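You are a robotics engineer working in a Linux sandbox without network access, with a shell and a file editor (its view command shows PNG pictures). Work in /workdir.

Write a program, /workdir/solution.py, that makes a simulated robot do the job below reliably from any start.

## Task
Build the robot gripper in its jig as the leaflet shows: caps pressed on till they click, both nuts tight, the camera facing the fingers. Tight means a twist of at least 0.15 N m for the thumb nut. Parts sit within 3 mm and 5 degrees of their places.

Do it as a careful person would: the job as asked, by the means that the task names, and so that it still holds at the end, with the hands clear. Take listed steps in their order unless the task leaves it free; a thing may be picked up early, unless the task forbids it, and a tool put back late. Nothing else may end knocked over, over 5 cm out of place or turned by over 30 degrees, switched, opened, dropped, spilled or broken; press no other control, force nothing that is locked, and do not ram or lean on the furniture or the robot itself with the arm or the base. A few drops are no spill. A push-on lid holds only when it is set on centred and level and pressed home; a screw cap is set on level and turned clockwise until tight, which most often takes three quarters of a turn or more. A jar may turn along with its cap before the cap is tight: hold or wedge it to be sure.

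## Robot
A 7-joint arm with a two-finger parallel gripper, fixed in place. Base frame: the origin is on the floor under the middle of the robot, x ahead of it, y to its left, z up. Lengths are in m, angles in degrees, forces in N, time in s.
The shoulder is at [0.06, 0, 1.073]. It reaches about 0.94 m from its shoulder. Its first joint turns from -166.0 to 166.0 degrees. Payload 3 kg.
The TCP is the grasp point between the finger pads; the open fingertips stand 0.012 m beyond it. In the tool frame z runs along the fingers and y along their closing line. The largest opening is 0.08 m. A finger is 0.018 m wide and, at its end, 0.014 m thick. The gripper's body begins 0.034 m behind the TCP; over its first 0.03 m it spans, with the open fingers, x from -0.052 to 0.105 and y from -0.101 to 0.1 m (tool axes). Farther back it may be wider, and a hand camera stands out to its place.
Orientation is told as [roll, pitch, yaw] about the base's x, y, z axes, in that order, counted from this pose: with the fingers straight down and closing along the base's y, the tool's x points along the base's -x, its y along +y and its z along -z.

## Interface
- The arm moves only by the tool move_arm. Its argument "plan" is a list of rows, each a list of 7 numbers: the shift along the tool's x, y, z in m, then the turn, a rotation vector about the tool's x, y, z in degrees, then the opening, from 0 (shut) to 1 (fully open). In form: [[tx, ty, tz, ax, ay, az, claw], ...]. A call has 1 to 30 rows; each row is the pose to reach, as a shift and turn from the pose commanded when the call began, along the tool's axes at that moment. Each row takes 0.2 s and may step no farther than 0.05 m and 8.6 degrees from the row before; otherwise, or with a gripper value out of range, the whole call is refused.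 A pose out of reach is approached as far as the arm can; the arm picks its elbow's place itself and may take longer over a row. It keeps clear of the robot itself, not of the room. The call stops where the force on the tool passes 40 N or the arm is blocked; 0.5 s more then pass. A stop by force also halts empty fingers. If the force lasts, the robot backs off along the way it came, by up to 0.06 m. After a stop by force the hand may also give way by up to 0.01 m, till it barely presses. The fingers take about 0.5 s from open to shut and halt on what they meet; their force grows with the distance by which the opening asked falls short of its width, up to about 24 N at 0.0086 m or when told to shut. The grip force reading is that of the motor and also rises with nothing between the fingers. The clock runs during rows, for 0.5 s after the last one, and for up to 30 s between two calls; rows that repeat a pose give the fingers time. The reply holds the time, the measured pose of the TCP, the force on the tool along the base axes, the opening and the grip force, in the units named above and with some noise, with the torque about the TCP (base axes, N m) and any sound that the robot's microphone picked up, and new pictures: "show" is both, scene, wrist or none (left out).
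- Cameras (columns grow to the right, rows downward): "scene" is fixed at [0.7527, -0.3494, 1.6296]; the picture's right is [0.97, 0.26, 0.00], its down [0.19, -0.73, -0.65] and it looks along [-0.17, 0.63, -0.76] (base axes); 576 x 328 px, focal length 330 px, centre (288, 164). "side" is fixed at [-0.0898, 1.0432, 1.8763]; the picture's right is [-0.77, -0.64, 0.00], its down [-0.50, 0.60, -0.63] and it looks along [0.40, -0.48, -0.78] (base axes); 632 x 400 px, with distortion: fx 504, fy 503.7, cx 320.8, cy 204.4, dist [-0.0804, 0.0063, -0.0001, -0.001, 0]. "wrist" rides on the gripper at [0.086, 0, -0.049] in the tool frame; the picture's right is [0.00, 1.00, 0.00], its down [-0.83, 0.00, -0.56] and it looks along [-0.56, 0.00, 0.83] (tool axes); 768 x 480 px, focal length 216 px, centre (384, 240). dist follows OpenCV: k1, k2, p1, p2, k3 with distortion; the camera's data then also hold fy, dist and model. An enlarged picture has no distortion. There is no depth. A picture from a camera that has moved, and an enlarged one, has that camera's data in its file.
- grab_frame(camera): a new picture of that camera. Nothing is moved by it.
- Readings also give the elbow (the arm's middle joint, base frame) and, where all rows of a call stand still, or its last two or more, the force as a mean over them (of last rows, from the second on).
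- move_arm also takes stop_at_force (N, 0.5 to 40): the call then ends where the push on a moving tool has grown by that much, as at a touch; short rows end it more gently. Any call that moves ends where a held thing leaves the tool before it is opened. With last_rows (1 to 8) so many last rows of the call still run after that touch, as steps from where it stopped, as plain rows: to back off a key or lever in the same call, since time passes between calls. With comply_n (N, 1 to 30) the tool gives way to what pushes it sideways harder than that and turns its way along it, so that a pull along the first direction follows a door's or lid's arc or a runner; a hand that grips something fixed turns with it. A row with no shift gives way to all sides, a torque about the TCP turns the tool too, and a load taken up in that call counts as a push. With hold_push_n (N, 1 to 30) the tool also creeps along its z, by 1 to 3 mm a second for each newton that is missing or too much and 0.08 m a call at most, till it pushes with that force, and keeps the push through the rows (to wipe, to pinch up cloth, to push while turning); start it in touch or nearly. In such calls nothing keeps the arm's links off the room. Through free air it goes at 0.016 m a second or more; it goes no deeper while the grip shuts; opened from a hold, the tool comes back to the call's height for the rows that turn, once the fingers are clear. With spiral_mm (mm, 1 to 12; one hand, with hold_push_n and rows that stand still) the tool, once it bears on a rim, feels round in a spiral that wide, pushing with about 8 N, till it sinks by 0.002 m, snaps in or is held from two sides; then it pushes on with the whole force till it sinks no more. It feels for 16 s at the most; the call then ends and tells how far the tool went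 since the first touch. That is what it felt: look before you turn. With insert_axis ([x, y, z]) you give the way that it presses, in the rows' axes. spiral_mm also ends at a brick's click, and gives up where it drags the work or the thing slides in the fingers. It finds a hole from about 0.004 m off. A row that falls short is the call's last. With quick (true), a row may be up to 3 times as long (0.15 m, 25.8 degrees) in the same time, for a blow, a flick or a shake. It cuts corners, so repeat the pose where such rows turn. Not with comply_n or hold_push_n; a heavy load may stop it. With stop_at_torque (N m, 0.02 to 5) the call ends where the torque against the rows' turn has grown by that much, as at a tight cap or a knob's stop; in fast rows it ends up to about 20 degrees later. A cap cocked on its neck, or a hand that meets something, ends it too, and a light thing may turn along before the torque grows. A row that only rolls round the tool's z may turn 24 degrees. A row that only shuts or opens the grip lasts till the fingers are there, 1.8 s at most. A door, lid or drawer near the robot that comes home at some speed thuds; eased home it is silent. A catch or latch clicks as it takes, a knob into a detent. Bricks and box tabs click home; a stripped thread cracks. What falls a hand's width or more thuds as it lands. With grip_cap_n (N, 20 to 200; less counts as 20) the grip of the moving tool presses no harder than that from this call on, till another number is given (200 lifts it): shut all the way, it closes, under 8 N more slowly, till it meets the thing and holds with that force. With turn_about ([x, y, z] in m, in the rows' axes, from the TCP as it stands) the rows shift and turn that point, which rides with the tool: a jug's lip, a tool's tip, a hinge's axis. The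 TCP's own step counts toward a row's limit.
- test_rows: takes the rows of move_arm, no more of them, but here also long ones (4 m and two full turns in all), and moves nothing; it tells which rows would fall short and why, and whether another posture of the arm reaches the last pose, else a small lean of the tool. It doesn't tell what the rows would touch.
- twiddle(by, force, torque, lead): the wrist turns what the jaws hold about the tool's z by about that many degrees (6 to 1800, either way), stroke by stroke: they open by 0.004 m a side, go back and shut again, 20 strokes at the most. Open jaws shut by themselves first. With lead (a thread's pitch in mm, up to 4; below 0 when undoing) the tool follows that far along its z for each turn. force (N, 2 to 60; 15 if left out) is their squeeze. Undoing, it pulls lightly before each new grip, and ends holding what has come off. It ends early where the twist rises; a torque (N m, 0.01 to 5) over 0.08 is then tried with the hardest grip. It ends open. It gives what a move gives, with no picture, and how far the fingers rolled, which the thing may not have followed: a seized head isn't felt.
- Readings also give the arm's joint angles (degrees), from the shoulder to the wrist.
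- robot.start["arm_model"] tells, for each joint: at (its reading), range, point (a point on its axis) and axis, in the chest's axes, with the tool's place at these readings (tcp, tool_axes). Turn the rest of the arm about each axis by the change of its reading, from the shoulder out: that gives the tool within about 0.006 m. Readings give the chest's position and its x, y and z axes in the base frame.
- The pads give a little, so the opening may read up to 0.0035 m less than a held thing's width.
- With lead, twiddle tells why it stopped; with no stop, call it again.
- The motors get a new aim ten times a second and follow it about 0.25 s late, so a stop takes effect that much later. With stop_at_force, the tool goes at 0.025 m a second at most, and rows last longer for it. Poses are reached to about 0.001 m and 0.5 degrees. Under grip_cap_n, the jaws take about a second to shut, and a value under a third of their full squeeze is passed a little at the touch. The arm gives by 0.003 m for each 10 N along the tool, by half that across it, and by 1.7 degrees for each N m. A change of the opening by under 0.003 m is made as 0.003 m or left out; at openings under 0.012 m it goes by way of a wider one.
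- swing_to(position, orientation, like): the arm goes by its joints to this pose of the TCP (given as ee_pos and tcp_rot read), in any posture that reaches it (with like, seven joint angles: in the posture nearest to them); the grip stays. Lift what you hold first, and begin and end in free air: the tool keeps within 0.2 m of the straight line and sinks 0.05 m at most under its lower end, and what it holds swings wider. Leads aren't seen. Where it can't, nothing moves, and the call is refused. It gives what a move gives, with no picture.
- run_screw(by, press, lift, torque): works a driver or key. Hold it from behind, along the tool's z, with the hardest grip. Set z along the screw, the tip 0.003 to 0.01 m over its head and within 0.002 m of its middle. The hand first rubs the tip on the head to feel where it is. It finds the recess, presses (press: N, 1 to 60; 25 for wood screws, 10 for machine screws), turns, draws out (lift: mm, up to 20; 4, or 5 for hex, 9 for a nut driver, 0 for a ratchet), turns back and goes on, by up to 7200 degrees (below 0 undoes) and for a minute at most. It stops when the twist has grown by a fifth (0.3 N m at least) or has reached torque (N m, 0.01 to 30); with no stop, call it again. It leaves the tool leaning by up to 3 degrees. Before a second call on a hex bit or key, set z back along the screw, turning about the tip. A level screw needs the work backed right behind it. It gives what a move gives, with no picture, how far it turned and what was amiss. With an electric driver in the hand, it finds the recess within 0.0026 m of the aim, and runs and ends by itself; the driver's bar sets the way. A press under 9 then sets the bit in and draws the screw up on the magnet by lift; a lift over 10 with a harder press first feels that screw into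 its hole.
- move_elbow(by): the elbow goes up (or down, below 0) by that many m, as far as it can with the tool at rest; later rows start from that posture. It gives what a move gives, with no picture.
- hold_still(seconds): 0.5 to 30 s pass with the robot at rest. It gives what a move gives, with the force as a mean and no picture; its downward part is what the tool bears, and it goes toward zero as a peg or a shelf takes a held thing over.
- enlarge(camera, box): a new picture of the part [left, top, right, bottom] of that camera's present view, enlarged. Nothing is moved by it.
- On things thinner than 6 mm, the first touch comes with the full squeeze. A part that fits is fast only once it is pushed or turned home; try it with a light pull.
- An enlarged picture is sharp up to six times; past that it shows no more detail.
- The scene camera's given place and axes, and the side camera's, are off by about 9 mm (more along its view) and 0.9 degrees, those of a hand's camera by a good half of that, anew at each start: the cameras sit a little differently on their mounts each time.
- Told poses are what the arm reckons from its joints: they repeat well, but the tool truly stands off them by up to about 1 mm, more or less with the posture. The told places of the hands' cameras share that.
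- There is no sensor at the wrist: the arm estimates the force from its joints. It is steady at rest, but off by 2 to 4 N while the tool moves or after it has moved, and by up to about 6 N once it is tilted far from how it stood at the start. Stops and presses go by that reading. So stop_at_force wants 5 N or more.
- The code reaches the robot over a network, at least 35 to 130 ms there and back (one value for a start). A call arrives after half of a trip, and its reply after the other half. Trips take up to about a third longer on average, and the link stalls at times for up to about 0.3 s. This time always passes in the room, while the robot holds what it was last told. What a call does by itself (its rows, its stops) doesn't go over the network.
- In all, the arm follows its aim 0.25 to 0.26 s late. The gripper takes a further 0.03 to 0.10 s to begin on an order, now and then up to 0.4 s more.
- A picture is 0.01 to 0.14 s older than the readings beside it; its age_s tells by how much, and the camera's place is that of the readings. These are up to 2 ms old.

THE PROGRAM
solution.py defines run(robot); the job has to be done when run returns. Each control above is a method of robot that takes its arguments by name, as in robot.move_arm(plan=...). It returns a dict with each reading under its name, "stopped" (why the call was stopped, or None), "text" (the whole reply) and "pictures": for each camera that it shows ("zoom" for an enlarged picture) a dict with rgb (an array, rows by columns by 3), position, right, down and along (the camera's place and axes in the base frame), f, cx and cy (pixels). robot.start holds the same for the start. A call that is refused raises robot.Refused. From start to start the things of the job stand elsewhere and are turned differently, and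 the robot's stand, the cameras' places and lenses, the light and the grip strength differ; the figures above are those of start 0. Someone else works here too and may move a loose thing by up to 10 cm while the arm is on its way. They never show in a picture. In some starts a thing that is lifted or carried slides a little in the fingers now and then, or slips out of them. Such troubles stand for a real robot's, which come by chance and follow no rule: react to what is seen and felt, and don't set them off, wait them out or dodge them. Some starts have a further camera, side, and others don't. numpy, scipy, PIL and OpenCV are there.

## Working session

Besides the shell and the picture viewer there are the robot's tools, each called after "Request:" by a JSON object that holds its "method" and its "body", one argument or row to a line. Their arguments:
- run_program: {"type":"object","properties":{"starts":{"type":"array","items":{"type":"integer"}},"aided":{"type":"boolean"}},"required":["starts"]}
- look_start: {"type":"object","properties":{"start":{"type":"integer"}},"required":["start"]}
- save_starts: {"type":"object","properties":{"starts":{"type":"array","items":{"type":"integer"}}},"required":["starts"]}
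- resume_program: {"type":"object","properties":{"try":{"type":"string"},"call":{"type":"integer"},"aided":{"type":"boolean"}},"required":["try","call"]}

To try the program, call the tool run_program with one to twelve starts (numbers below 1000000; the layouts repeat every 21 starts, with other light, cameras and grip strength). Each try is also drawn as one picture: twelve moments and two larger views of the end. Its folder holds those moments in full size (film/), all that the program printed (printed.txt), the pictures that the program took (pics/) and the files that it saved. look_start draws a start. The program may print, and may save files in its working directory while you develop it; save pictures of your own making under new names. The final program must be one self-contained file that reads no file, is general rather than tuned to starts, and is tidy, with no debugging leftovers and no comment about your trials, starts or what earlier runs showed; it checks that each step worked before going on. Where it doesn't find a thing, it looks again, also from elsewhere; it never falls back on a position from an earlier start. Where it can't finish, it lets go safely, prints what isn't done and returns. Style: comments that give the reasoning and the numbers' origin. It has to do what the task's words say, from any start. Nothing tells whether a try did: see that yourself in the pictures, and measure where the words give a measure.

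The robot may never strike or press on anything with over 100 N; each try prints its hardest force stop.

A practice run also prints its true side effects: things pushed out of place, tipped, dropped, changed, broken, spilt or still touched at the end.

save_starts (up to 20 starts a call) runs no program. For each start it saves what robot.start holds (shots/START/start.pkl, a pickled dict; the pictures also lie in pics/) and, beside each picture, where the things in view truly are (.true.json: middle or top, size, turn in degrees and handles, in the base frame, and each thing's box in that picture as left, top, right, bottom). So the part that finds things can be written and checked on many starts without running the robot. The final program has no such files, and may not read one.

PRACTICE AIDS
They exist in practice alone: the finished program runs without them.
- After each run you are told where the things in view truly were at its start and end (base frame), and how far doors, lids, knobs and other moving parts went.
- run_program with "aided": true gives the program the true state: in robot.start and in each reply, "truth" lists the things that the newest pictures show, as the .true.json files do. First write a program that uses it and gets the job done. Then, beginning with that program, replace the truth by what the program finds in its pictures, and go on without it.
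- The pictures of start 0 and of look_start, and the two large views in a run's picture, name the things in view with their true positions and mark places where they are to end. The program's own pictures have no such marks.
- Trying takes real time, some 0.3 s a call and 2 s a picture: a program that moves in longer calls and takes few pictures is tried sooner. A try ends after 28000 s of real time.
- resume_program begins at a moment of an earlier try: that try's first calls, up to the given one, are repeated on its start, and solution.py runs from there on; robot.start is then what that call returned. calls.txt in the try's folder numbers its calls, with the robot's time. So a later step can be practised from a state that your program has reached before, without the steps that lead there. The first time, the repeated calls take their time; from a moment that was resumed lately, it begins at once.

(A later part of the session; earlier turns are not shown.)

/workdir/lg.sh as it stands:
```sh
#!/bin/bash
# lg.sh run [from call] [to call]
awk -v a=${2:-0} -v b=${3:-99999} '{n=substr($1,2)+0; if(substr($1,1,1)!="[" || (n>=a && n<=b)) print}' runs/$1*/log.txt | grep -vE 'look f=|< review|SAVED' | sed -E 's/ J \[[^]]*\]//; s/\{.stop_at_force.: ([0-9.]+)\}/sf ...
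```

Request:
{"method": "run_program", "body": {
  "starts": [52,53,54,55,56,57,58,59,60,61]
}}

```text
start 52: the program ran to its end; ended at 1014 s after 451 calls; force stops 0; side effects: none; picture: runs/038_start52/film.png
truly, at the start (base frame, m): gripper frame middle [0.358, 0.593, 0.764], turned 156.0 degrees; servo middle [0.301, 0.413, 0.76], turned 35.0 degrees; pinion middle [0.227, 0.663, 0.744], turned -97.0 degrees; gear link middle [0.24, 0.782, 0.748], turned 163.0 degrees; guide link middle [0.217, 0.504, 0.748], turned 2.0 degrees; finger middle [0.02, 0.733, 0.743], turned 178.0 degrees; finger pad middle [0.45, 0.229, 0.745], turned -130.0 degrees; gear link middle [0.411, 0.301, 0.748], turned -28.0 degrees; guide link middle [0.775, 0.306, 0.748], turned -108.0 degrees; finger middle [0.631, 0.376, 0.743], turned 171.0 degrees; finger pad middle [0.663, 0.47, 0.745], turned -29.0 degrees; cover middle [0.699, 0.042, 0.745], turned -97.0 degrees; wrist camera middle [0.314, 0.735, 0.753], turned 125.0 degrees; pin cap middle [0.57, 0.242, 0.741], turned 160.0 degrees; pin cap middle [0.512, 0.383, 0.741], turned 94.0 degrees; pin cap middle [0.552, 0.205, 0.741], turned -176.0 degrees
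truly, at the end (base frame, m): gripper frame middle [0.429, 0.443, 0.796], turned -45.0 degrees; servo middle [0.427, 0.428, 0.774], turned -45.0 degrees; pinion middle [0.433, 0.421, 0.798], turned 135.0 degrees; gear link middle [0.431, 0.49, 0.802], turned 86.0 degrees; guide link middle [0.501, 0.475, 0.802], turned 6.0 degrees; finger middle [0.474, 0.547, 0.807], turned -46.0 degrees; finger pad middle [0.55, 0.527, 0.812], turned -45.0 degrees; gear link middle [0.476, 0.445, 0.802], turned 6.0 degrees; guide link middle [0.462, 0.514, 0.802], turned 85.0 degrees; finger middle [0.535, 0.488, 0.807], turned -45.0 degrees; finger pad middle [0.504, 0.541, 0.751], turned 47.0 degrees; cover middle [0.699, 0.042, 0.745], turned -97.0 degrees; wrist camera middle [0.314, 0.735, 0.753], turned 125.0 degrees; pin cap middle [0.528, 0.478, 0.815], turned -180.0 degrees; pin cap middle [0.51, 0.449, 0.815], turned 31.0 degrees; pin cap middle [0.434, 0.523, 0.815], turned -140.0 degrees
Stopped: no pad can be got hold of
Not done: left pad, cover, right nut, left nut, camera
built 14 calls 451 real 1553 s cpu 125 rss 396

start 53: the program ran to its end; ended at 1756 s after 662 calls; force stops 0; side effects: none; picture: runs/038_start53/film.png
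truly, at the start (base frame, m): gripper frame middle [0.343, 0.561, 0.764], turned -32.0 degrees; servo middle [0.27, 0.447, 0.76], turned -99.0 degrees; pinion middle [0.377, 0.713, 0.744], turned -78.0 degrees; gear link middle [0.319, 0.777, 0.748], turned 162.0 degrees; guide link middle [0.494, 0.621, 0.748], turned -176.0 degrees; finger middle [0.149, 0.771, 0.743], turned -95.0 degrees; finger pad middle [0.81, 0.315, 0.745], turned 71.0 degrees; gear link middle [0.613, 0.212, 0.748], turned -146.0 degrees; guide link middle [0.659, 0.459, 0.748], turned -122.0 degrees; finger middle [0.86, 0.121, 0.743], turned -53.0 degrees; finger pad middle [0.722, 0.131, 0.745], turned -179.0 degrees; cover middle [0.71, 0.361, 0.745], turned 58.0 degrees; wrist camera middle [0.098, 0.623, 0.753], turned 96.0 degrees; pin cap middle [0.785, 0.211, 0.741], turned -154.0 degrees; pin cap middle [0.536, 0.175, 0.741], turned 28.0 degrees; pin cap middle [0.826, 0.188, 0.741], turned 117.0 degrees
truly, at the end (base frame, m): gripper frame middle [0.464, 0.407, 0.796], turned -45.0 degrees; servo middle [0.462, 0.394, 0.774], turned -45.0 degrees; pinion middle [0.469, 0.387, 0.798], turned -135.0 degrees; gear link middle [0.466, 0.454, 0.802], turned 85.0 degrees; guide link middle [0.497, 0.479, 0.802], turned 86.0 degrees; finger middle [0.509, 0.513, 0.807], turned -44.0 degrees; finger pad middle [0.585, 0.491, 0.812], turned -46.0 degrees; gear link middle [0.511, 0.41, 0.802], turned 6.0 degrees; guide link middle [0.536, 0.44, 0.802], turned 6.0 degrees; finger middle [0.57, 0.453, 0.807], turned -46.0 degrees; finger pad middle [0.547, 0.528, 0.812], turned 136.0 degrees; cover middle [0.479, 0.421, 0.819], turned -46.0 degrees; wrist camera middle [0.492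, 0.434, 0.835], turned -46.0 degrees; pin cap middle [0.563, 0.443, 0.815], turned -129.0 degrees; pin cap middle [0.545, 0.413, 0.815], turned 167.0 degrees; pin cap middle [0.499, 0.506, 0.815], turned 152.0 degrees
The gripper is built.
built 19 calls 662 real 2774 s cpu 158 rss 419

start 54: the program ran to its end; ended at 1892 s after 690 calls; force stops 0; side effects: none; picture: runs/038_start54/film.png
truly, at the start (base frame, m): gripper frame middle [0.326, 0.679, 0.764], turned 45.0 degrees; servo middle [0.218, 0.568, 0.76], turned 175.0 degrees; pinion middle [0.37, 0.421, 0.744], turned 122.0 degrees; gear link middle [0.19, 0.797, 0.748], turned 71.0 degrees; guide link middle [0.38, 0.535, 0.748], turned 54.0 degrees; finger middle [0.506, 0.681, 0.743], turned -99.0 degrees; finger pad middle [0.646, 0.393, 0.745], turned -100.0 degrees; gear link middle [0.601, 0.213, 0.748], turned -59.0 degrees; guide link middle [0.416, 0.343, 0.748], turned 126.0 degrees; finger middle [0.7, 0.448, 0.743], turned -113.0 degrees; finger pad middle [0.519, 0.257, 0.745], turned -169.0 degrees; cover middle [0.775, 0.223, 0.745], turned 141.0 degrees; wrist camera middle [0.379, 0.747, 0.753], turned -115.0 degrees; pin cap middle [0.631, 0.599, 0.741], turned 34.0 degrees; pin cap middle [0.651, 0.335, 0.741], turned -84.0 degrees; pin cap middle [0.456, 0.29, 0.741], turned 59.0 degrees
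truly, at the end (base frame, m): gripper frame middle [0.499, 0.443, 0.796], turned -45.0 degrees; servo middle [0.497, 0.429, 0.774], turned -45.0 degrees; pinion middle [0.504, 0.421, 0.798], turned -45.0 degrees; gear link middle [0.502, 0.489, 0.802], turned 85.0 degrees; guide link middle [0.571, 0.475, 0.802], turned 6.0 degrees; finger middle [0.545, 0.548, 0.807], turned -45.0 degrees; finger pad middle [0.62, 0.527, 0.812], turned -46.0 degrees; gear link middle [0.546, 0.445, 0.802], turned 6.0 degrees; guide link middle [0.532, 0.514, 0.802], turned 85.0 degrees; finger middle [0.606, 0.488, 0.807], turned -46.0 degrees; finger pad middle [0.584, 0.562, 0.812], turned 135.0 degrees; cover middle [0.514, 0.457, 0.819], turned -45.0 degrees; wrist camera middle [0.527, 0.47, 0.835], turned -45.0 degrees; pin cap middle [0.505, 0.523, 0.815], turned 134.0 degrees; pin cap middle [0.58, 0.448, 0.815], turned 36.0 degrees; pin cap middle [0.535, 0.542, 0.815], turned 65.0 degrees
The gripper is built.
built 19 calls 690 real 2909 s cpu 170 rss 400

start 55: the program ran to its end; ended at 1180 s after 523 calls; force stops 0; side effects: gr cap0 on the floor; picture: runs/038_start55/film.png
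truly, at the start (base frame, m): gripper frame middle [0.314, 0.548, 0.764], turned 162.0 degrees; servo middle [0.187, 0.628, 0.76], turned 144.0 degrees; pinion middle [0.297, 0.801, 0.744], turned -59.0 degrees; gear link middle [0.118, 0.601, 0.748], turned -76.0 degrees; guide link middle [0.536, 0.652, 0.748], turned 109.0 degrees; finger middle [0.209, 0.822, 0.743], turned -45.0 degrees; finger pad middle [0.656, 0.125, 0.745], turned 9.0 degrees; gear link middle [0.63, 0.391, 0.748], turned 119.0 degrees; guide link middle [0.505, 0.312, 0.748], turned 122.0 degrees; finger middle [0.385, 0.311, 0.743], turned 46.0 degrees; finger pad middle [0.71, 0.266, 0.745], turned 61.0 degrees; cover middle [0.769, 0.179, 0.745], turned -117.0 degrees; wrist camera middle [0.017, 0.702, 0.753], turned -132.0 degrees; pin cap middle [0.66, 0.449, 0.741], turned 162.0 degrees; pin cap middle [0.538, 0.211, 0.741], turned 4.0 degrees; pin cap middle [0.562, 0.18, 0.741], turned -24.0 degrees
truly, at the end (base frame, m): gripper frame middle [0.429, 0.443, 0.796], turned -45.0 degrees; servo middle [0.427, 0.429, 0.774], turned -45.0 degrees; pinion middle [0.433, 0.422, 0.798], turned 134.0 degrees; gear link middle [0.431, 0.49, 0.802], turned 85.0 degrees; guide link middle [0.501, 0.476, 0.802], turned 5.0 degrees; finger middle [0.474, 0.549, 0.807], turned -44.0 degrees; finger pad middle [0.656, 0.125, 0.745], turned 9.0 degrees; gear link middle [0.476, 0.445, 0.802], turned 6.0 degrees; guide link middle [0.462, 0.515, 0.802], turned 85.0 degrees; finger middle [0.535, 0.489, 0.807], turned -45.0 degrees; finger pad middle [0.71, 0.266, 0.745], turned 61.0 degrees; cover middle [0.769, 0.179, 0.745], turned -117.0 degrees; wrist camera middle [0.017, 0.702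, 0.753], turned -132.0 degrees; pin cap middle [0.69, 0.051, 0.008], turned 146.0 degrees; pin cap middle [0.51, 0.448, 0.815], turned 0.0 degrees; pin cap middle [0.434, 0.524, 0.815], turned 11.0 degrees
Stopped: no cap was found
Not done: cap of the left guide link, right pad, left pad, cover, right nut, left nut, camera
built 12 calls 523 real 1679 s cpu 132 rss 387

start 56: the program ran to its end; ended at 1563 s after 573 calls; force stops 0; side effects: none; picture: runs/038_start56/film.png
truly, at the start (base frame, m): gripper frame middle [0.236, 0.43, 0.764], turned -55.0 degrees; servo middle [0.268, 0.613, 0.76], turned -76.0 degrees; pinion middle [0.201, 0.556, 0.744], turned -17.0 degrees; gear link middle [0.284, 0.765, 0.748], turned 120.0 degrees; guide link middle [0.494, 0.559, 0.748], turned 154.0 degrees; finger middle [0.355, 0.654, 0.743], turned -92.0 degrees; finger pad middle [0.717, -0.097, 0.745], turned 165.0 degrees; gear link middle [0.568, 0.242, 0.748], turned 116.0 degrees; guide link middle [0.332, 0.326, 0.748], turned 133.0 degrees; finger middle [0.406, 0.483, 0.743], turned -17.0 degrees; finger pad middle [0.554, 0.064, 0.745], turned 155.0 degrees; cover middle [0.685, 0.134, 0.745], turned -25.0 degrees; wrist camera middle [0.333, 0.531, 0.753], turned 106.0 degrees; pin cap middle [0.817, -0.006, 0.741], turned 165.0 degrees; pin cap middle [0.675, 0.324, 0.741], turned -176.0 degrees; pin cap middle [0.721, 0.278, 0.741], turned -1.0 degrees
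truly, at the end (base frame, m): gripper frame middle [0.464, 0.337, 0.796], turned -45.0 degrees; servo middle [0.462, 0.323, 0.774], turned -45.0 degrees; pinion middle [0.469, 0.316, 0.798], turned -134.0 degrees; gear link middle [0.466, 0.384, 0.802], turned 85.0 degrees; guide link middle [0.497, 0.408, 0.802], turned 85.0 degrees; finger middle [0.509, 0.443, 0.807], turned -44.0 degrees; finger pad middle [0.547, 0.457, 0.812], turned 136.0 degrees; gear link middle [0.511, 0.339, 0.802], turned 5.0 degrees; guide link middle [0.536, 0.369, 0.802], turned 4.0 degrees; finger middle [0.57, 0.382, 0.807], turned -45.0 degrees; finger pad middle [0.584, 0.42, 0.812], turned -45.0 degrees; cover middle [0.479, 0.351, 0.819], turned -45.0 degrees; wrist camera middle [0.492, 0.364, 0.835], turned -45.0 degrees; pin cap middle [0.499, 0.436, 0.815], turned 169.0 degrees; pin cap middle [0.545, 0.342, 0.815], turned 149.0 degrees; pin cap middle [0.563, 0.371, 0.815], turned 13.0 degrees
The gripper is built.
built 19 calls 573 real 2600 s cpu 138 rss 401

start 57: the program ran to its end; ended at 2101 s after 784 calls; force stops 0; side effects: none; picture: runs/038_start57/film.png
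truly, at the start (base frame, m): gripper frame middle [0.351, 0.522, 0.764], turned -25.0 degrees; servo middle [0.238, 0.642, 0.76], turned -4.0 degrees; pinion middle [0.155, 0.673, 0.744], turned 171.0 degrees; gear link middle [0.269, 0.442, 0.748], turned 133.0 degrees; guide link middle [0.392, 0.331, 0.748], turned -30.0 degrees; finger middle [0.342, 0.742, 0.743], turned -51.0 degrees; finger pad middle [0.831, 0.293, 0.745], turned 59.0 degrees; gear link middle [0.538, 0.237, 0.748], turned -24.0 degrees; guide link middle [0.458, 0.264, 0.748], turned -142.0 degrees; finger middle [0.705, 0.445, 0.743], turned 54.0 degrees; finger pad middle [0.798, 0.109, 0.745], turned 110.0 degrees; cover middle [0.657, 0.172, 0.745], turned -140.0 degrees; wrist camera middle [0.056, 0.634, 0.753], turned 137.0 degrees; pin cap middle [0.63, 0.404, 0.741], turned -46.0 degrees; pin cap middle [0.682, 0.379, 0.741], turned 91.0 degrees; pin cap middle [0.752, 0.151, 0.741], turned 39.0 degrees
truly, at the end (base frame, m): gripper frame middle [0.464, 0.407, 0.796], turned -45.0 degrees; servo middle [0.462, 0.394, 0.774], turned -45.0 degrees; pinion middle [0.469, 0.386, 0.798], turned 46.0 degrees; gear link middle [0.466, 0.454, 0.802], turned 85.0 degrees; guide link middle [0.536, 0.44, 0.802], turned 5.0 degrees; finger middle [0.509, 0.513, 0.807], turned -45.0 degrees; finger pad middle [0.585, 0.49, 0.812], turned -47.0 degrees; gear link middle [0.511, 0.41, 0.802], turned 5.0 degrees; guide link middle [0.496, 0.479, 0.802], turned 85.0 degrees; finger middle [0.57, 0.452, 0.807], turned -47.0 degrees; finger pad middle [0.548, 0.527, 0.812], turned 135.0 degrees; cover middle [0.478, 0.422, 0.819], turned -45.0 degrees; wrist camera middle [0.491, 0.435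, 0.835], turned -45.0 degrees; pin cap middle [0.563, 0.442, 0.815], turned 133.0 degrees; pin cap middle [0.545, 0.413, 0.815], turned 106.0 degrees; pin cap middle [0.469, 0.488, 0.815], turned 84.0 degrees
The gripper is built.
built 19 calls 784 real 3266 s cpu 216 rss 397

start 58: the program ran to its end; ended at 1942 s after 716 calls; force stops 0; side effects: none; picture: runs/038_start58/film.png
truly, at the start (base frame, m): gripper frame middle [0.34, 0.573, 0.764], turned 84.0 degrees; servo middle [0.167, 0.724, 0.76], turned 18.0 degrees; pinion middle [0.161, 0.473, 0.744], turned 93.0 degrees; gear link middle [-0.023, 0.673, 0.748], turned 97.0 degrees; guide link middle [0.478, 0.631, 0.748], turned -35.0 degrees; finger middle [0.103, 0.561, 0.743], turned 63.0 degrees; finger pad middle [0.669, 0.266, 0.745], turned 123.0 degrees; gear link middle [0.565, 0.292, 0.748], turned 159.0 degrees; guide link middle [0.221, 0.493, 0.748], turned 117.0 degrees; finger middle [0.233, 0.372, 0.743], turned 45.0 degrees; finger pad middle [0.566, 0.116, 0.745], turned 9.0 degrees; cover middle [0.48, 0.235, 0.745], turned 139.0 degrees; wrist camera middle [0.051, 0.707, 0.753], turned 36.0 degrees; pin cap middle [0.352, 0.265, 0.741], turned 76.0 degrees; pin cap middle [0.645, 0.129, 0.741], turned -68.0 degrees; pin cap middle [0.837, 0.211, 0.741], turned -111.0 degrees
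truly, at the end (base frame, m): gripper frame middle [0.394, 0.408, 0.796], turned -45.0 degrees; servo middle [0.391, 0.394, 0.774], turned -45.0 degrees; pinion middle [0.398, 0.387, 0.798], turned -45.0 degrees; gear link middle [0.396, 0.454, 0.802], turned 86.0 degrees; guide link middle [0.465, 0.44, 0.802], turned 4.0 degrees; finger middle [0.438, 0.513, 0.807], turned -45.0 degrees; finger pad middle [0.515, 0.49, 0.812], turned -47.0 degrees; gear link middle [0.44, 0.41, 0.802], turned 5.0 degrees; guide link middle [0.426, 0.479, 0.802], turned 85.0 degrees; finger middle [0.5, 0.452, 0.807], turned -47.0 degrees; finger pad middle [0.477, 0.527, 0.812], turned 135.0 degrees; cover middle [0.408, 0.422, 0.819], turned -45.0 degrees; wrist camera middle [0.421, 0.435, 0.835], turned -45.0 degrees; pin cap middle [0.428, 0.507, 0.815], turned 74.0 degrees; pin cap middle [0.492, 0.442, 0.815], turned -34.0 degrees; pin cap middle [0.398, 0.488, 0.815], turned 47.0 degrees
The gripper is built.
built 19 calls 716 real 3123 s cpu 190 rss 406

start 59: the program ran to its end; ended at 1679 s after 634 calls; force stops 0; side effects: none; picture: runs/038_start59/film.png
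truly, at the start (base frame, m): gripper frame middle [0.31, 0.486, 0.764], turned -41.0 degrees; servo middle [0.258, 0.372, 0.76], turned 159.0 degrees; pinion middle [0.186, 0.464, 0.744], turned 13.0 degrees; gear link middle [0.143, 0.779, 0.748], turned 136.0 degrees; guide link middle [0.496, 0.584, 0.748], turned -162.0 degrees; finger middle [0.304, 0.644, 0.743], turned 111.0 degrees; finger pad middle [0.567, 0.066, 0.745], turned -130.0 degrees; gear link middle [0.355, 0.29, 0.748], turned -10.0 degrees; guide link middle [0.74, 0.209, 0.748], turned 2.0 degrees; finger middle [0.665, 0.377, 0.743], turned -73.0 degrees; finger pad middle [0.641, 0.167, 0.745], turned 47.0 degrees; cover middle [0.505, 0.208, 0.745], turned 137.0 degrees; wrist camera middle [0.151, 0.535, 0.753], turned 96.0 degrees; pin cap middle [0.595, 0.022, 0.741], turned -8.0 degrees; pin cap middle [0.487, 0.107, 0.741], turned 121.0 degrees; pin cap middle [0.413, 0.243, 0.741], turned -23.0 degrees
truly, at the end (base frame, m): gripper frame middle [0.429, 0.372, 0.796], turned -45.0 degrees; servo middle [0.427, 0.358, 0.774], turned -45.0 degrees; pinion middle [0.434, 0.35, 0.798], turned -45.0 degrees; gear link middle [0.431, 0.419, 0.802], turned 86.0 degrees; guide link middle [0.501, 0.405, 0.802], turned 6.0 degrees; finger middle [0.474, 0.478, 0.807], turned -44.0 degrees; finger pad middle [0.512, 0.492, 0.812], turned 136.0 degrees; gear link middle [0.476, 0.374, 0.802], turned 6.0 degrees; guide link middle [0.461, 0.444, 0.802], turned 86.0 degrees; finger middle [0.535, 0.418, 0.807], turned -46.0 degrees; finger pad middle [0.549, 0.456, 0.812], turned -46.0 degrees; cover middle [0.444, 0.386, 0.819], turned -45.0 degrees; wrist camera middle [0.457, 0.399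, 0.835], turned -46.0 degrees; pin cap middle [0.463, 0.471, 0.815], turned 40.0 degrees; pin cap middle [0.528, 0.408, 0.815], turned 136.0 degrees; pin cap middle [0.509, 0.378, 0.815], turned -6.0 degrees
The gripper is built.
built 19 calls 634 real 2689 s cpu 145 rss 404

start 60: the program ran to its end; ended at 2066 s after 760 calls; force stops 0; side effects: none; picture: runs/038_start60/film.png
truly, at the start (base frame, m): gripper frame middle [0.268, 0.585, 0.764], turned -40.0 degrees; servo middle [0.201, 0.433, 0.76], turned -24.0 degrees; pinion middle [0.022, 0.649, 0.744], turned -49.0 degrees; gear link middle [0.077, 0.748, 0.748], turned 22.0 degrees; guide link middle [0.208, 0.844, 0.748], turned -138.0 degrees; finger middle [0.219, 0.713, 0.743], turned -1.0 degrees; finger pad middle [0.4, 0.19, 0.745], turned 70.0 degrees; gear link middle [0.452, 0.257, 0.748], turned -169.0 degrees; guide link middle [0.308, 0.298, 0.748], turned 125.0 degrees; finger middle [0.477, 0.612, 0.743], turned 75.0 degrees; finger pad middle [0.746, 0.228, 0.745], turned -130.0 degrees; cover middle [0.626, 0.223, 0.745], turned 156.0 degrees; wrist camera middle [0.172, 0.622, 0.753], turned -72.0 degrees; pin cap middle [0.549, 0.29, 0.741], turned 55.0 degrees; pin cap middle [0.645, 0.101, 0.741], turned -116.0 degrees; pin cap middle [0.55, 0.4, 0.741], turned -79.0 degrees
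truly, at the end (base frame, m): gripper frame middle [0.394, 0.407, 0.796], turned -45.0 degrees; servo middle [0.392, 0.393, 0.774], turned -46.0 degrees; pinion middle [0.399, 0.386, 0.798], turned 134.0 degrees; gear link middle [0.396, 0.454, 0.802], turned 85.0 degrees; guide link middle [0.426, 0.479, 0.802], turned 85.0 degrees; finger middle [0.439, 0.513, 0.807], turned -44.0 degrees; finger pad middle [0.478, 0.528, 0.812], turned 136.0 degrees; gear link middle [0.441, 0.41, 0.802], turned 6.0 degrees; guide link middle [0.466, 0.44, 0.802], turned 6.0 degrees; finger middle [0.5, 0.453, 0.807], turned -46.0 degrees; finger pad middle [0.514, 0.491, 0.812], turned -46.0 degrees; cover middle [0.408, 0.422, 0.819], turned -46.0 degrees; wrist camera middle [0.421, 0.434, 0.835], turned -46.0 degrees; pin cap middle [0.474, 0.413, 0.815], turned 71.0 degrees; pin cap middle [0.429, 0.506, 0.815], turned -29.0 degrees; pin cap middle [0.399, 0.488, 0.815], turned 131.0 degrees
The gripper is built.
built 19 calls 760 real 3186 s cpu 225 rss 384

start 61: the program ran to its end; ended at 1914 s after 700 calls; force stops 1, the hardest at 40 N; side effects: none; picture: runs/038_start61/film.png
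truly, at the start (base frame, m): gripper frame middle [0.294, 0.708, 0.764], turned -57.0 degrees; servo middle [0.291, 0.333, 0.76], turned 169.0 degrees; pinion middle [0.216, 0.627, 0.744], turned 47.0 degrees; gear link middle [0.054, 0.661, 0.748], turned -66.0 degrees; guide link middle [0.401, 0.542, 0.748], turned 5.0 degrees; finger middle [0.442, 0.638, 0.743], turned -110.0 degrees; finger pad middle [0.551, 0.263, 0.745], turned 23.0 degrees; gear link middle [0.52, 0.143, 0.748], turned 164.0 degrees; guide link middle [0.828, 0.183, 0.748], turned 28.0 degrees; finger middle [0.388, 0.207, 0.743], turned -9.0 degrees; finger pad middle [0.725, -0.004, 0.745], turned -173.0 degrees; cover middle [0.628, 0.208, 0.745], turned -138.0 degrees; wrist camera middle [0.087, 0.514, 0.753], turned -1.0 degrees; pin cap middle [0.614, 0.389, 0.741], turned 8.0 degrees; pin cap middle [0.765, 0.216, 0.741], turned -66.0 degrees; pin cap middle [0.626, 0.076, 0.741], turned 91.0 degrees
truly, at the end (base frame, m): gripper frame middle [0.429, 0.372, 0.796], turned -45.0 degrees; servo middle [0.427, 0.358, 0.774], turned -45.0 degrees; pinion middle [0.434, 0.351, 0.798], turned -45.0 degrees; gear link middle [0.431, 0.419, 0.802], turned 86.0 degrees; guide link middle [0.501, 0.404, 0.802], turned 5.0 degrees; finger middle [0.474, 0.478, 0.807], turned -45.0 degrees; finger pad middle [0.55, 0.455, 0.812], turned -47.0 degrees; gear link middle [0.476, 0.374, 0.802], turned 6.0 degrees; guide link middle [0.461, 0.443, 0.802], turned 86.0 degrees; finger middle [0.535, 0.417, 0.807], turned -47.0 degrees; finger pad middle [0.513, 0.491, 0.812], turned 135.0 degrees; cover middle [0.443, 0.386, 0.819], turned -45.0 degrees; wrist camera middle [0.457, 0.399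, 0.835], turned -45.0 degrees; pin cap middle [0.528, 0.407, 0.815], turned -48.0 degrees; pin cap middle [0.434, 0.453, 0.815], turned -30.0 degrees; pin cap middle [0.464, 0.471, 0.815], turned 112.0 degrees
The gripper is built.
built 19 calls 700 real 3016 s cpu 175 rss 388
```

```bash
cd /workdir; for d in runs/038_*; do echo $d drops $(grep -ac DROP $d/log.txt) recover $(grep -ac '> recover' $d/log.txt) swing $(grep -ac ' swing_to' $d/log.txt) short $(grep -ac 'out of reach' $d/log.txt) pickF $(grep -aE '< pick .* False' $d/log.txt | wc -l) checkF $(grep -aE '< check .* False' $d/log.txt| wc -l) insF $(grep -aE '< insert .* False' $d/log.txt | wc -l) lowF $(grep -aE '< lower .* -> False' $d/log.txt | wc -l); done; W=150 ./lg.sh 038_start52 400 | grep -aE '\] [<>] |DROP|out of reach|heard' | grep -avE 'measure|< refit|confirm|look_at_held|close_on|lower' | tail -30; grep -a -B6 -A3 'STOP' runs/038_start61/log.txt | grep -a -B6 -A3 -E 'STOP [^t]|STOP the [^fht]|passed|40 N' | sed -E 's/ +/ /g' | cut -c1-200 | head -30
```

```text
runs/038_start52 drops 7 recover 7 swing 3 short 0 pickF 1 checkF 0 insF 0 lowF 0
runs/038_start53 drops 8 recover 9 swing 2 short 0 pickF 1 checkF 0 insF 0 lowF 3
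runs/038_start54 drops 10 recover 10 swing 1 short 0 pickF 2 checkF 0 insF 0 lowF 2
runs/038_start55 drops 4 recover 4 swing 1 short 0 pickF 0 checkF 0 insF 0 lowF 0
runs/038_start56 drops 8 recover 9 swing 4 short 0 pickF 1 checkF 0 insF 0 lowF 1
runs/038_start57 drops 11 recover 13 swing 3 short 1 pickF 5 checkF 0 insF 0 lowF 5
runs/038_start58 drops 11 recover 11 swing 3 short 0 pickF 2 checkF 0 insF 1 lowF 1
runs/038_start59 drops 11 recover 11 swing 2 short 0 pickF 1 checkF 0 insF 0 lowF 1
runs/038_start60 drops 12 recover 13 swing 5 short 1 pickF 1 checkF 0 insF 0 lowF 2
runs/038_start61 drops 9 recover 11 swing 4 short 0 pickF 2 checkF 0 insF 0 lowF 2
[402 1417] mv 21 t902 [549. 527.3 856. ] [ 0.4 0.1 44.9] F [2.1 0.5 0.2] w25.0 g0 {'heard': 'thud'}
[403 1418] < insert LOST
[403 1418] > recover
[404 1420] > search pad [ 20. 125.8 108.2]
[406 1424] > inspect pad [-17.3 104.6 16. ]
[412 1446] < find_pose pad -> (0.77, [ -6.4 103.3 10.6 118.3 89.6])
[412 1446] < inspect pad [-17.3 104.6 16. ] -> pad 1.00 [ -6.4 103.3 10.6 118.3 89.6]
[412 1446] < search pad [ 20. 125.8 108.2] -> pad 1.00 [ -6.4 103.3 10.6 118.3 89.6]
[412 1446] < recover -> None
[412 1447] < drag_plan pad -> None
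[412 1448] < next_part right pad -> pad 0.94 [ 166. -160. 0. -85. 0.]
[412 1448] > pick pad 0.94 [ 166. -160. 0. -85. 0.]
[419 1467] < pick pad 0.94 [ 166. -160. 0. -85. 0.] -> True
[419 1467] > insert right pad
[425 1487] > centre [ 30. 125.6 66.1 0. 0.1]
[426 1489] < centre [ 30. 125.6 66.1 0. 0.1] -> None
[429 1494] < insert right pad -> True
[430 1496] < check right pad -> True
[430 1496] < do right pad -> None
[430 1496] > do left pad
[430 1497] < drag_plan pad -> None
[430 1499] < drag_plan pad -> None
[430 1499] > search pad
[443 1530] > inspect pad [ -9.6 102.3 16. ]
[450 1547] < find_pose pad -> (0.76, [ -6.4 103.2 10.8 122.2 89.7])
[450 1547] < inspect pad [ -9.6 102.3 16. ] -> pad 1.00 [ -6.4 103.2 10.8 122.2 89.7]
[450 1547] < search pad -> pad 1.00 [ -6.4 103.2 10.8 122.2 89.7]
[450 1548] < drag_plan pad -> None
[450 1548] > withdraw
[451 1553] < withdraw -> None
[129 486] look f=744
[129 487] < refit orange gear link 1.00 [169.6 -87.3 -0.2 -91.4 0.1] . . -> orange gear link 1.00 [169.7 -87.3 -0.3 -91.4 0.1] cpu 0.0
[129 487] fit sup 0.82 share 0.76 n 534 x [ 0.04 -0.07 -0.05 0. 0. -0.02] err [0.04 0.09 0.14 0. 0. 0.06]
[129 487] fit sup 0.81 share 0.76 n 534 x [ 0.05 -0.14 -0.23 0. 0. -0.08] err [0.04 0.09 0.13 0. 0. 0.06]
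[129 487] < confirm orange gear link 1.00 [169.6 -87.3 -0.2 -91.4 0.1] -> orange gear link 1.00 [169.7 -87.3 -0.3 -91.4 0.1] cpu 0.6
[130 489] move_arm 10 t313 [500.4 203.5 779.8] [ 0.1 0.1 -66.3] F [ 2. -0.3 0.6] w24.1 g0 J [ 38 24 -11 138 15 18 80] 
[131 490] move_arm 9 {'stop_at_force': 6} t316 [500.8 203.6 757.3] [ 0. -0.2 -66.3] F [ 0.2 0.3 -0.2] w24.1 g0 J [ 37 28 -10 137 16 16 79] STOP stopped in row 9: the force on the tool changed by as mu
[132 491] look f=1021
[132 491] < refit orange gear link 1.00 [169.7 -87.3 -0.3 -91.4 0.1] . . -> orange gear link 1.00 [169.7 -87.3 -0.2 -91.4 0.1] cpu 0.0
[132 491] fit sup 0.95 share 0.87 n 559 x [0.07 0.03 0.13 0. 0. 0.04] err [0.04 0.11 0.07 0. 0. 0.07]
--
[307 1026] < confirm orange finger 1.00 [ 160.2 -116.9 -1.1 19.6 0.2] -> orange finger 1.00 [ 161.1 -117. -1.3 19.6 0.2] cpu 0.4
[308 1028] move_arm 10 t716 [492.7 271.8 776.9] [ 0.1 14.9 -25.3] F [-0.9 0.1 1.1] w40.0 g0 J [ -4 34 31 127 -9 33 58] 
[309 1032] move_arm 7 {'stop_at_force': 6} t718 [492.8 271.5 759.1] [ 0.1 14.9 -25.3] F [0. 1.1 0.8] w40.0 g0 J [ -2 36 29 127 -10 31 58] 
[310 1034] look f=778
[310 1034] < refit orange finger 1.00 [ 161.1 -117. -1.3 19.6 0.2] . . -> orange finger 1.00 [ 161.2 -117.1 -1.1 19.6 0.2] cpu 0.0
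[310 1034] fit sup 0.97 share 0.92 n 421 x [-0.01 -0.22 0.12 0. 0. -0.01] err [0.05 0.05 0.07 0. 0. 0.04]
[311 1037] move_arm 1 t719 [492.6 271.6 759.6] [ -0.2 14.9 -25.4] F [ 0.4 -0.9 -0.4] w32.9 g37 J [ -2 36 29 126 -10 32 59] STOP stopped in row 1: the force on the tool passed its limit at 40 N (the re
[311 1037] OFF [-0.34 0.26 0.31] width 32.9
[311 1037] < close_on orange finger 1.00 [ 161.2 -117.1 -1.1 19.6 0.2] grasp(hold (-21.5, 83.5, 14) w34 tool [-18.1 83.5 25.1 -0. ] lean 15 open 40.0 cost 9.0 turn None) -> True cpu 0.0
[311 1037] < pick orange finger 1.00 [ 160.2 -116.9 -1.1 19.6 0.2] -> True cpu 0.7
--
[358 1178] move_arm 1 t823 [473.6 616.4 753.9] [ -0.3 15.3 160. ] F [ 0.3 -0.6 -0.5] w15.3 g37 J [ 33 68 39 72 -63 59 -71] {'stops so far': '1, the hardest at 40 N'}
[358 1178] OFF [-0.36 1.37 -0.51] width 15.299999999999999
[358 1178] < close_on blue finger 1.00 [-225.2 168.8 -0.7 -65. 0.3] grasp(hold (21.5, 83.5, 10) w15.8 tool [ 21.5 83.1 19.7 -90. ] lean 15 open 23.8 cost 6.1 turn None) -> True cpu 0.0
[358 1178] < pick blue finger 1.00 [-224.8 169.2 -1.1 -64.9 0.3] -> True cpu 0.9
[358 1178] > put_down
[358 1179] < resting_place blue finger -> ([-233.8 191.4 0. -135.1 0. ], 25.80, 0.00) cpu 0.2
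[359 1184] move_arm 22 t826 [445.8 616.8 777.5] [ -0.7 12.8 137.8] F [ 0.2 -0.6 -0.2] w0.0 g29 J [ 34 64 39 73 -55 64 -51] STOP stopped in row 12: the held thing left the tool {'stops so far': '1, the
[359 1184] < put_down LOST
```

```bash
cd /workdir && W=150 ./lg.sh 038_start55 | grep -aE '\] [<>] |DROP|out of reach|heard|left the tool' | grep -avE 'measure|< refit|confirm|look_at_held|close_on|lower' | grep -a -B5 -A12 'DROP cap' | head -60; grep -ah -B3 -A6 'out of reach' runs/038_start{57,60}/log.txt | sed -E 's/ +/ /g; s/ F \[[^]]*\]//' | grep -avE 'fit sup|look f|TEXT' | cut -c1-250
```

```text
[253 890] > do cap of the right gear link
[253 890] < next_part cap of the right gear link -> cap 0.70 [159.3 148.9 0. 45. 0. ]
[253 890] > pick cap 0.70 [159.3 148.9 0. 45. 0. ]
[260 912] < pick cap 0.70 [159.3 148.9 0. 45. 0. ] -> True
[260 912] > insert cap of the right gear link
[260 912] DROP cap row 18 of 22
[262 920] mv 1 t582 [509.5 447.8 845.7] [-0.1 -0.1 75.2] F [0.1 0.1 0.7] w0.0 g28 {'heard': 'thud, thud'}
[262 920] < insert LOST
[262 920] > recover
[263 922] > search cap [ 53.8 41.4 103.3]
[265 926] > inspect cap [47.2 15.9 16. ]
[271 940] < find_pose cap -> (0.00, None)
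[271 940] < inspect cap [47.2 15.9 16. ] -> None
[271 940] > inspect cap [-24.5 95.2 16. ]
[278 958] < find_pose cap -> (0.25, [-22.5 61.1 16.9 168.5 19.7])
[278 958] < inspect cap [-24.5 95.2 16. ] -> None
[291 988] > inspect cap [61.8 52.8 16. ]
[297 1014] < find_pose cap -> (0.10, [ 59.3 52. 5. -153.6 52.8])
--
[374 1263] > do cap of the right guide link
[374 1263] < next_part cap of the right guide link -> cap 0.71 [264.8 161.9 0. 45. 0. ]
[374 1263] > pick cap 0.71 [264.8 161.9 0. 45. 0. ]
[380 1273] < pick cap 0.71 [264.8 161.9 0. 45. 0. ] -> True
[380 1273] > insert cap of the right guide link
[380 1273] DROP cap row 15 of 22
[382 1279] < insert LOST
[382 1279] > recover
[383 1281] > search cap [115. 79.6 81.8]
[385 1285] > inspect cap [144.2 79.4 8. ]
[391 1301] < find_pose cap -> (1.00, [144.2 80.1 -0.4 145. 0.1])
[391 1301] < inspect cap [144.2 79.4 8. ] -> cap 1.00 [144.2 80.1 -0.4 145. 0.1]
[391 1301] < search cap [115. 79.6 81.8] -> cap 1.00 [144.2 80.1 -0.4 145. 0.1]
[391 1301] < recover -> None
[391 1301] < next_part cap of the right guide link -> cap 1.00 [144.2 80.1 -0.4 145. 0.1]
[391 1301] > pick cap 1.00 [144.2 80.1 -0.4 145. 0.1]
[397 1314] < pick cap 1.00 [144.2 80.1 -0.4 145. 0.1] -> True
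[397 1314] > insert cap of the right guide link
--
[407 1360] > do cap of the left gear link
[407 1360] < next_part cap of the left gear link -> cap 1.00 [ 279.5 -110.4 0. 45. 0. ]
[407 1360] > pick cap 1.00 [ 279.5 -110.4 0. 45. 0. ]
[413 1375] < pick cap 1.00 [ 279.5 -110.4 0. 45. 0. ] -> True
[413 1375] > insert cap of the left gear link
[413 1375] DROP cap row 7 of 22
[415 1381] < insert LOST
[415 1381] > recover
[416 1383] > search cap [ 225.9 -149.2 23.4]
[418 1389] > inspect cap [ 255.2 -132.9 8. ]
[424 1407] < find_pose cap -> (1.00, [ 255.3 -132.1 -0.7 -76. 0.1])
[424 1407] < inspect cap [ 255.2 -132.9 8. ] -> cap 1.00 [ 255.3 -132.1 -0.7 -76. 0.1]
[424 1407] < search cap [ 225.9 -149.2 23.4] -> cap 1.00 [ 255.3 -132.1 -0.7 -76. 0.1]
[424 1407] < recover -> None
[424 1407] < next_part cap of the left gear link -> cap 1.00 [ 255.3 -132.1 -0.7 -76. 0.1]
[424 1407] > pick cap 1.00 [ 255.3 -132.1 -0.7 -76. 0.1]
[431 1428] < pick cap 1.00 [ 255.3 -132.1 -0.7 -76. 0.1] -> True
[431 1428] > insert cap of the left gear link
[406 1325] > put_down
[406 1331] < resting_place cap -> ([ 180.5 -155.9 7.9 5.2 90. ], 24.00, 9.35) cpu 5.3
[407 1346] move_arm 22 t944 [534.6 223.4 789.3] [ 30. -26.4 13.8] w14.7 g39 J [-33 47 42 141 -29 -16 3] 
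[408 1350] move_arm 11 t946 [504. 191.1 784.5] [ 10.9 -42. 37.9] w14.7 g39 J [-39 52 48 151 -6 -32 -48] {'out of reach, approached as far as the arm can': 'row 5 (row 5: joint 6 at its end (1 is at the shoulder); short by 0.011 m and 5.0 degrees)'}
[409 1355] move_arm 9 t948 [503.4 191.9 844.1] [ 10.9 -42. 38. ] w14.7 g39 J [-46 41 57 156 -6 -27 -42] 
[409 1361] < resting_place cap -> ([ 120.5 -175.9 7.9 5.2 90. ], 24.00, 9.35) cpu 5.4
[410 1371] move_arm 1 t955 [503.4 191.9 844.1] [ 10.9 -42. 38. ] w14.6 g39 J [-46 41 57 156 -6 -27 -42] 
[411 1378] move_arm 17 t959 [ 502.9 192.1 1065.6] [ 11. -42. 37.9] w14.7 g38 J [-107 35 123 157 -10 9 -21] 
[412 1384] swing_to 0 {'position': [0.5739325833781382, 0.22242594215215317, 1.065], 'orientation': [0, 0, 68.40257788702587], 'like': [23.40257788702586, 10, 0, 110, 0, 60, -45]} t963 [ 573.7 222.5 1065.3] [ 0.2 0.3 68.5] w14.7 g38 J [ 15 3 9 116 0 
--
[430 1432] > put_down
[430 1435] < resting_place cap -> ([ 240.5 -155.9 7.9 -175. 90. ], 24.00, 7.41) cpu 3.6
[431 1449] move_arm 22 t970 [472.7 147.6 773.8] [ 16.2 -31.7 33. ] w15.1 g23 J [-45 44 46 156 -9 -21 -40] 
[432 1451] move_arm 8 t972 [468.3 140.3 771.1] [ 7.2 -40.9 43.1] w15.1 g23 J [-51 55 50 158 -2 -33 -65] {'out of reach, approached as far as the arm can': 'row 3 (row 3: joint 6 at its end (1 is at the shoulder); short by 0.004 m and 5.0 degrees)'}
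[433 1454] move_arm 9 t974 [467.9 140.8 831.5] [ 7.3 -40.8 43.1] w15.1 g23 J [-60 44 61 163 -1 -26 -58] 
[433 1458] < resting_place cap -> ([ 330.5 -155.9 7.9 -175. 90. ], 24.00, 7.41) cpu 3.6
[434 1461] move_arm 1 t978 [467.9 140.8 831.5] [ 7.3 -40.8 43.1] w15.1 g23 J [-60 44 61 163 -1 -26 -58] 
[435 1467] move_arm 18 t983 [ 467.8 140.9 1065.2] [ 7.3 -40.8 43.1] w15.1 g23 J [-124 41 134 163 -4 16 -33] 
[436 1474] swing_to 0 {'position': [0.5893509202505975, 0.1827227496231531, 1.065], 'orientation': [0, 0, 64.043785417182], 'like': [19.04378541718201, 10, 0, 110, 0, 60, -45]} t988 [ 589.4 182.5 1065.3] [ 0.1 0.2 64. ] w15.1 g23 J [ 9 3 10 116 -1 61
```

```bash
cd /workdir && grep -aE '< lower .* -> False' runs/03[48]_*/log.txt | sed -E 's/runs.(03._start[0-9]+).log.txt:\[([0-9]+) [0-9]+\] < lower /\1 \2 /; s/\[[^]]*\]//; s/ +/ /g' | cut -c1-100
```

```text
034_start23 391 right nut 5.40 False -> False cpu 0.0
034_start26 222 cap of the right gear link 1.70 False -> False cpu 0.0
034_start26 367 right nut 5.40 False -> False cpu 0.0
034_start27 306 right pad 2.90 False -> False cpu 0.0
034_start28 298 left pad 2.90 False -> False cpu 0.0
034_start31 376 left nut 5.40 False -> False cpu 0.0
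034_start33 345 right pad 2.90 False -> False cpu 0.0
034_start34 317 right pad 2.90 False -> False cpu 0.0
034_start36 331 right nut 5.40 False -> False cpu 0.0
034_start37 281 right pad 2.90 False -> False cpu 0.0
034_start37 364 left nut 5.40 False -> False cpu 0.0
038_start53 160 left gear link 0.57 False -> False cpu 0.0
038_start53 279 left finger 0.00 False -> False cpu 0.0
038_start53 515 left pad 2.90 False -> False cpu 0.0
038_start54 489 right pad 2.90 False -> False cpu 0.0
038_start54 640 left nut 5.40 False -> False cpu 0.0
038_start56 537 left nut 5.40 False -> False cpu 0.0
038_start57 213 right gear link 0.00 False -> False cpu 0.0
038_start57 288 left guide link 0.00 False -> False cpu 0.0
038_start57 645 left pad 2.90 False -> False cpu 0.0
038_start57 700 right nut 5.40 False -> False cpu 0.0
038_start57 731 left nut 5.40 False -> False cpu 0.0
038_start58 552 right pad 2.90 False -> False cpu 0.0
038_start59 441 left pad 2.90 False -> False cpu 0.0
038_start60 279 left finger 0.00 False -> False cpu 0.0
038_start60 664 right nut 5.40 False -> False cpu 0.0
038_start61 519 left pad 2.90 False -> False cpu 0.0
038_start61 595 left nut 5.40 False -> False cpu 0.0
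```

```bash
cd /workdir && for a in "034_start27 303 314" "034_start23 388 399" "038_start57 285 297"; do set -- $a; echo == $1; W=175 ./lg.sh $1 $2 $3 | grep -avE 'TEXT|fit sup|measure|look_at' | head -20; done
```

```text
== 034_start27
[303 780] HELD pad (-5.6, 0, 15) [-0.11 0.36 -0.11 -0.13 -0. 0.28]
[304 782] mv 5 sf6 t603 [547.8 527.6 848. ] [-0.3 -0.2 45.4] F [-0.8 1.7 -0.5] w14.7 g22 
[305 784] mv 5 sf6 t605 [548.3 527.1 840.9] [-0.3 -0.2 45.9] F [-0.5 0.6 0.1] w14.7 g23 
[306 789] mv 13 sf8 t607 [548.4 527.7 838.6] [ 0.1 0.1 45.9] F [-0.6 1.4 -0.3] w14.7 g22 STOP stopped in row 7: force 
[306 789] < lower right pad [ 29.6 126. 66.3 0.7 0. ] 2.90 False -> False
[307 790] mv 4 sf15 t608 [548.3 526.8 844.8] [ 0.1 0.1 45.9] F [-0.7 2.1 -0.5] w14.7 g22 
[308 792] mv 4 t610 [547.9 526.8 855.5] [-0.3 -0.2 44.9] F [-1.3 1.4 0.2] w14.7 g22 
[309 793] HELD pad (-5.6, 0, 15) [-0.04 -0.01 0.03 0.03 0.02 0.03]
[310 795] mv 5 sf6 t611 [547.8 526.9 848.7] [-0.3 -0.2 45.4] F [-0.5 0.8 -0.1] w14.7 g22 
[311 797] mv 5 sf6 t613 [548.8 527.6 841. ] [ 0.1 0.1 45.9] F [-1.4 0.9 -0.2] w14.7 g22 
[312 803] mv 13 sf8 t616 [549. 527.1 827.7] [-0.6 0. 45.5] F [-0.6 0.6 3.2] w14.7 g22 
[312 803] < lower right pad [ 29.8 126.1 66.4 0.4 0. ] 2.90 True -> True
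[312 803] > centre [ 30.1 125.5 66.4 0.2 0. ]
[312 803] < centre [ 30.1 125.5 66.4 0.2 0. ] -> None
[313 807] mv 1 t617 [547.9 527.3 827.6] [-0.6 0. 45.5] F [-0.6 2.1 2.7] w25.6 g0 
[314 810] mv 6 sf15 t619 [548.8 527.7 843.5] [-0.6 0. 45.5] F [-0.2 1.3 -1.6] w25.8 g0 
== 034_start23
[388 1101] HELD nut (0, 0, 8.8) [-0.04 -0.01 -0.35 -0.02 0.32 0. ]
[389 1106] mv 6 sf6 t804 [492.2 375.9 851.3] [ 0.1 -0.3 74.9] F [-0.6 0. 0.3] w20.3 g37 
[390 1108] mv 5 sf6 t805 [491.7 376.4 844.5] [-0.4 -0.4 74.9] F [-1.7 0.3 0.1] w20.3 g37 
[391 1113] mv 9 sf8 t807 [491.6 376.5 843.2] [-0.2 -0.2 75. ] F [-0.7 0.9 1. ] w20.3 g37 STOP stopped in row 5: force 
[391 1113] < lower right nut [ 42.2 -21.7 79.5 60.1 0.1] 5.40 False -> False
[392 1115] mv 3 sf15 t808 [492.3 375.3 847.2] [ 0.3 -0.2 74.9] F [ 0. 0.1 -1.1] w20.3 g36 
[393 1118] mv 5 t810 [492.4 375.7 860.7] [-0.2 -0.3 74.9] F [ 0.1 0.3 -1.5] w20.3 g36 
[394 1120] HELD nut (0, 0, 8.8) [ 0.09 -0. -0.08 -0.03 0.13 -0. ]
[395 1125] mv 6 sf6 t812 [492.1 376.5 850.5] [-0.2 -0.3 74.9] F [-1.4 -0.1 -0.5] w20.3 g36 
[396 1127] mv 4 sf6 t814 [493.3 376.1 845.4] [ 0.3 -0.2 74.9] F [-0.8 0.4 0.2] w20.3 g37 
[397 1136] mv 10 sf8 t816 [492.1 375. 836.9] [-0.1 -0.3 74.9] F [-1.4 -3.4 3. ] w20.3 g37 
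[397 1136] < lower right nut [ 42.3 -21.5 79.7 60.1 0.1] 5.40 True -> True
[397 1136] > tighten [ 42.3 -21.5 79.7 60.1 0.1] 31.60
[398 1139] mv 1 t818 [492. 375. 836.9] [-0.1 -0.4 74.9] F [-0.4 0.4 -0.4] w31.3 g0 
[399 1140] mv 2 sf6 t818 [492.5 376.7 834.4] [-0.2 0. 75.2] F [-0.5 -0.3 0.7] w31.3 g0 
== 038_start57
[285 940] mv 6 sf6 t654 [495. 451.3 848.3] [ 0.4 -0.3 -24.3] F [ 1.5 -0.6 0.1] w12.7 g39 
[286 941] mv 5 sf6 t656 [495.7 451.4 841.8] [ -0.2 0. -23.9] F [ 1.7 -0.7 0.6] w12.7 g39 
[287 949] mv 22 sf8 t661 [495. 451.2 815.6] [ -0.2 0. -23.9] F [ 1.3 -0.5 1.5] w12.7 g38 
[288 952] mv 5 sf8 t662 [495.3 451.4 814.4] [ 0. 0.1 -23.8] F [ 0.9 -0.2 2.7] w12.7 g40 STOP stopped in row 5: force 
[288 952] < lower left guide link [ -9.1 34.2 53.1 130.7 0.1] 0.00 False -> False
[289 957] mv 12 sf15 t665 [495.7 451.5 845.6] [ 0. 0.1 -23.8] F [ 1.2 -0.4 -0.6] w12.7 g39 
[290 959] mv 4 t667 [494.3 451.8 856.7] [ 0. -0.3 -24.8] F [ 0.8 -0.7 -1.1] w12.7 g38 
[291 960] HELD guide link (0, 0, 15) [ 0.15 0.02 2.59 -0.3 -0.8 0.87]
[292 962] mv 4 sf6 t668 [495.9 451. 851.2] [ -0.3 0.7 -23.5] F [ 0.2 -0.7 -2.3] w12.7 g39 
[293 965] mv 5 sf6 t670 [495.5 451.3 844.9] [ -0.3 0.7 -23. ] F [ 1.7 -0.3 0.4] w12.7 g39 
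[294 976] mv 22 sf8 t675 [495.5 451.2 818.5] [ -0.3 0.7 -23. ] F [ 1. -0.5 0.4] w12.7 g39 
[295 980] mv 6 sf8 t677 [495.8 451.2 814.6] [ -0.3 0.7 -23. ] F [0.8 0.1 1.9] w12.7 g39 
[295 980] < lower left guide link [ -9.2 34.2 53.1 130.6 0.1] 0.00 True -> True
[296 982] mv 1 t678 [495.6 451.4 813.6] [ -0.3 0.7 -23. ] F [ 0.9 -0.3 0.8] w22.7 g0 
[297 984] mv 7 sf15 t680 [496.5 451.3 835.9] [ -0.3 0.7 -23. ] F [ 1.1 -0.5 -0.6] w22.7 g0 
```

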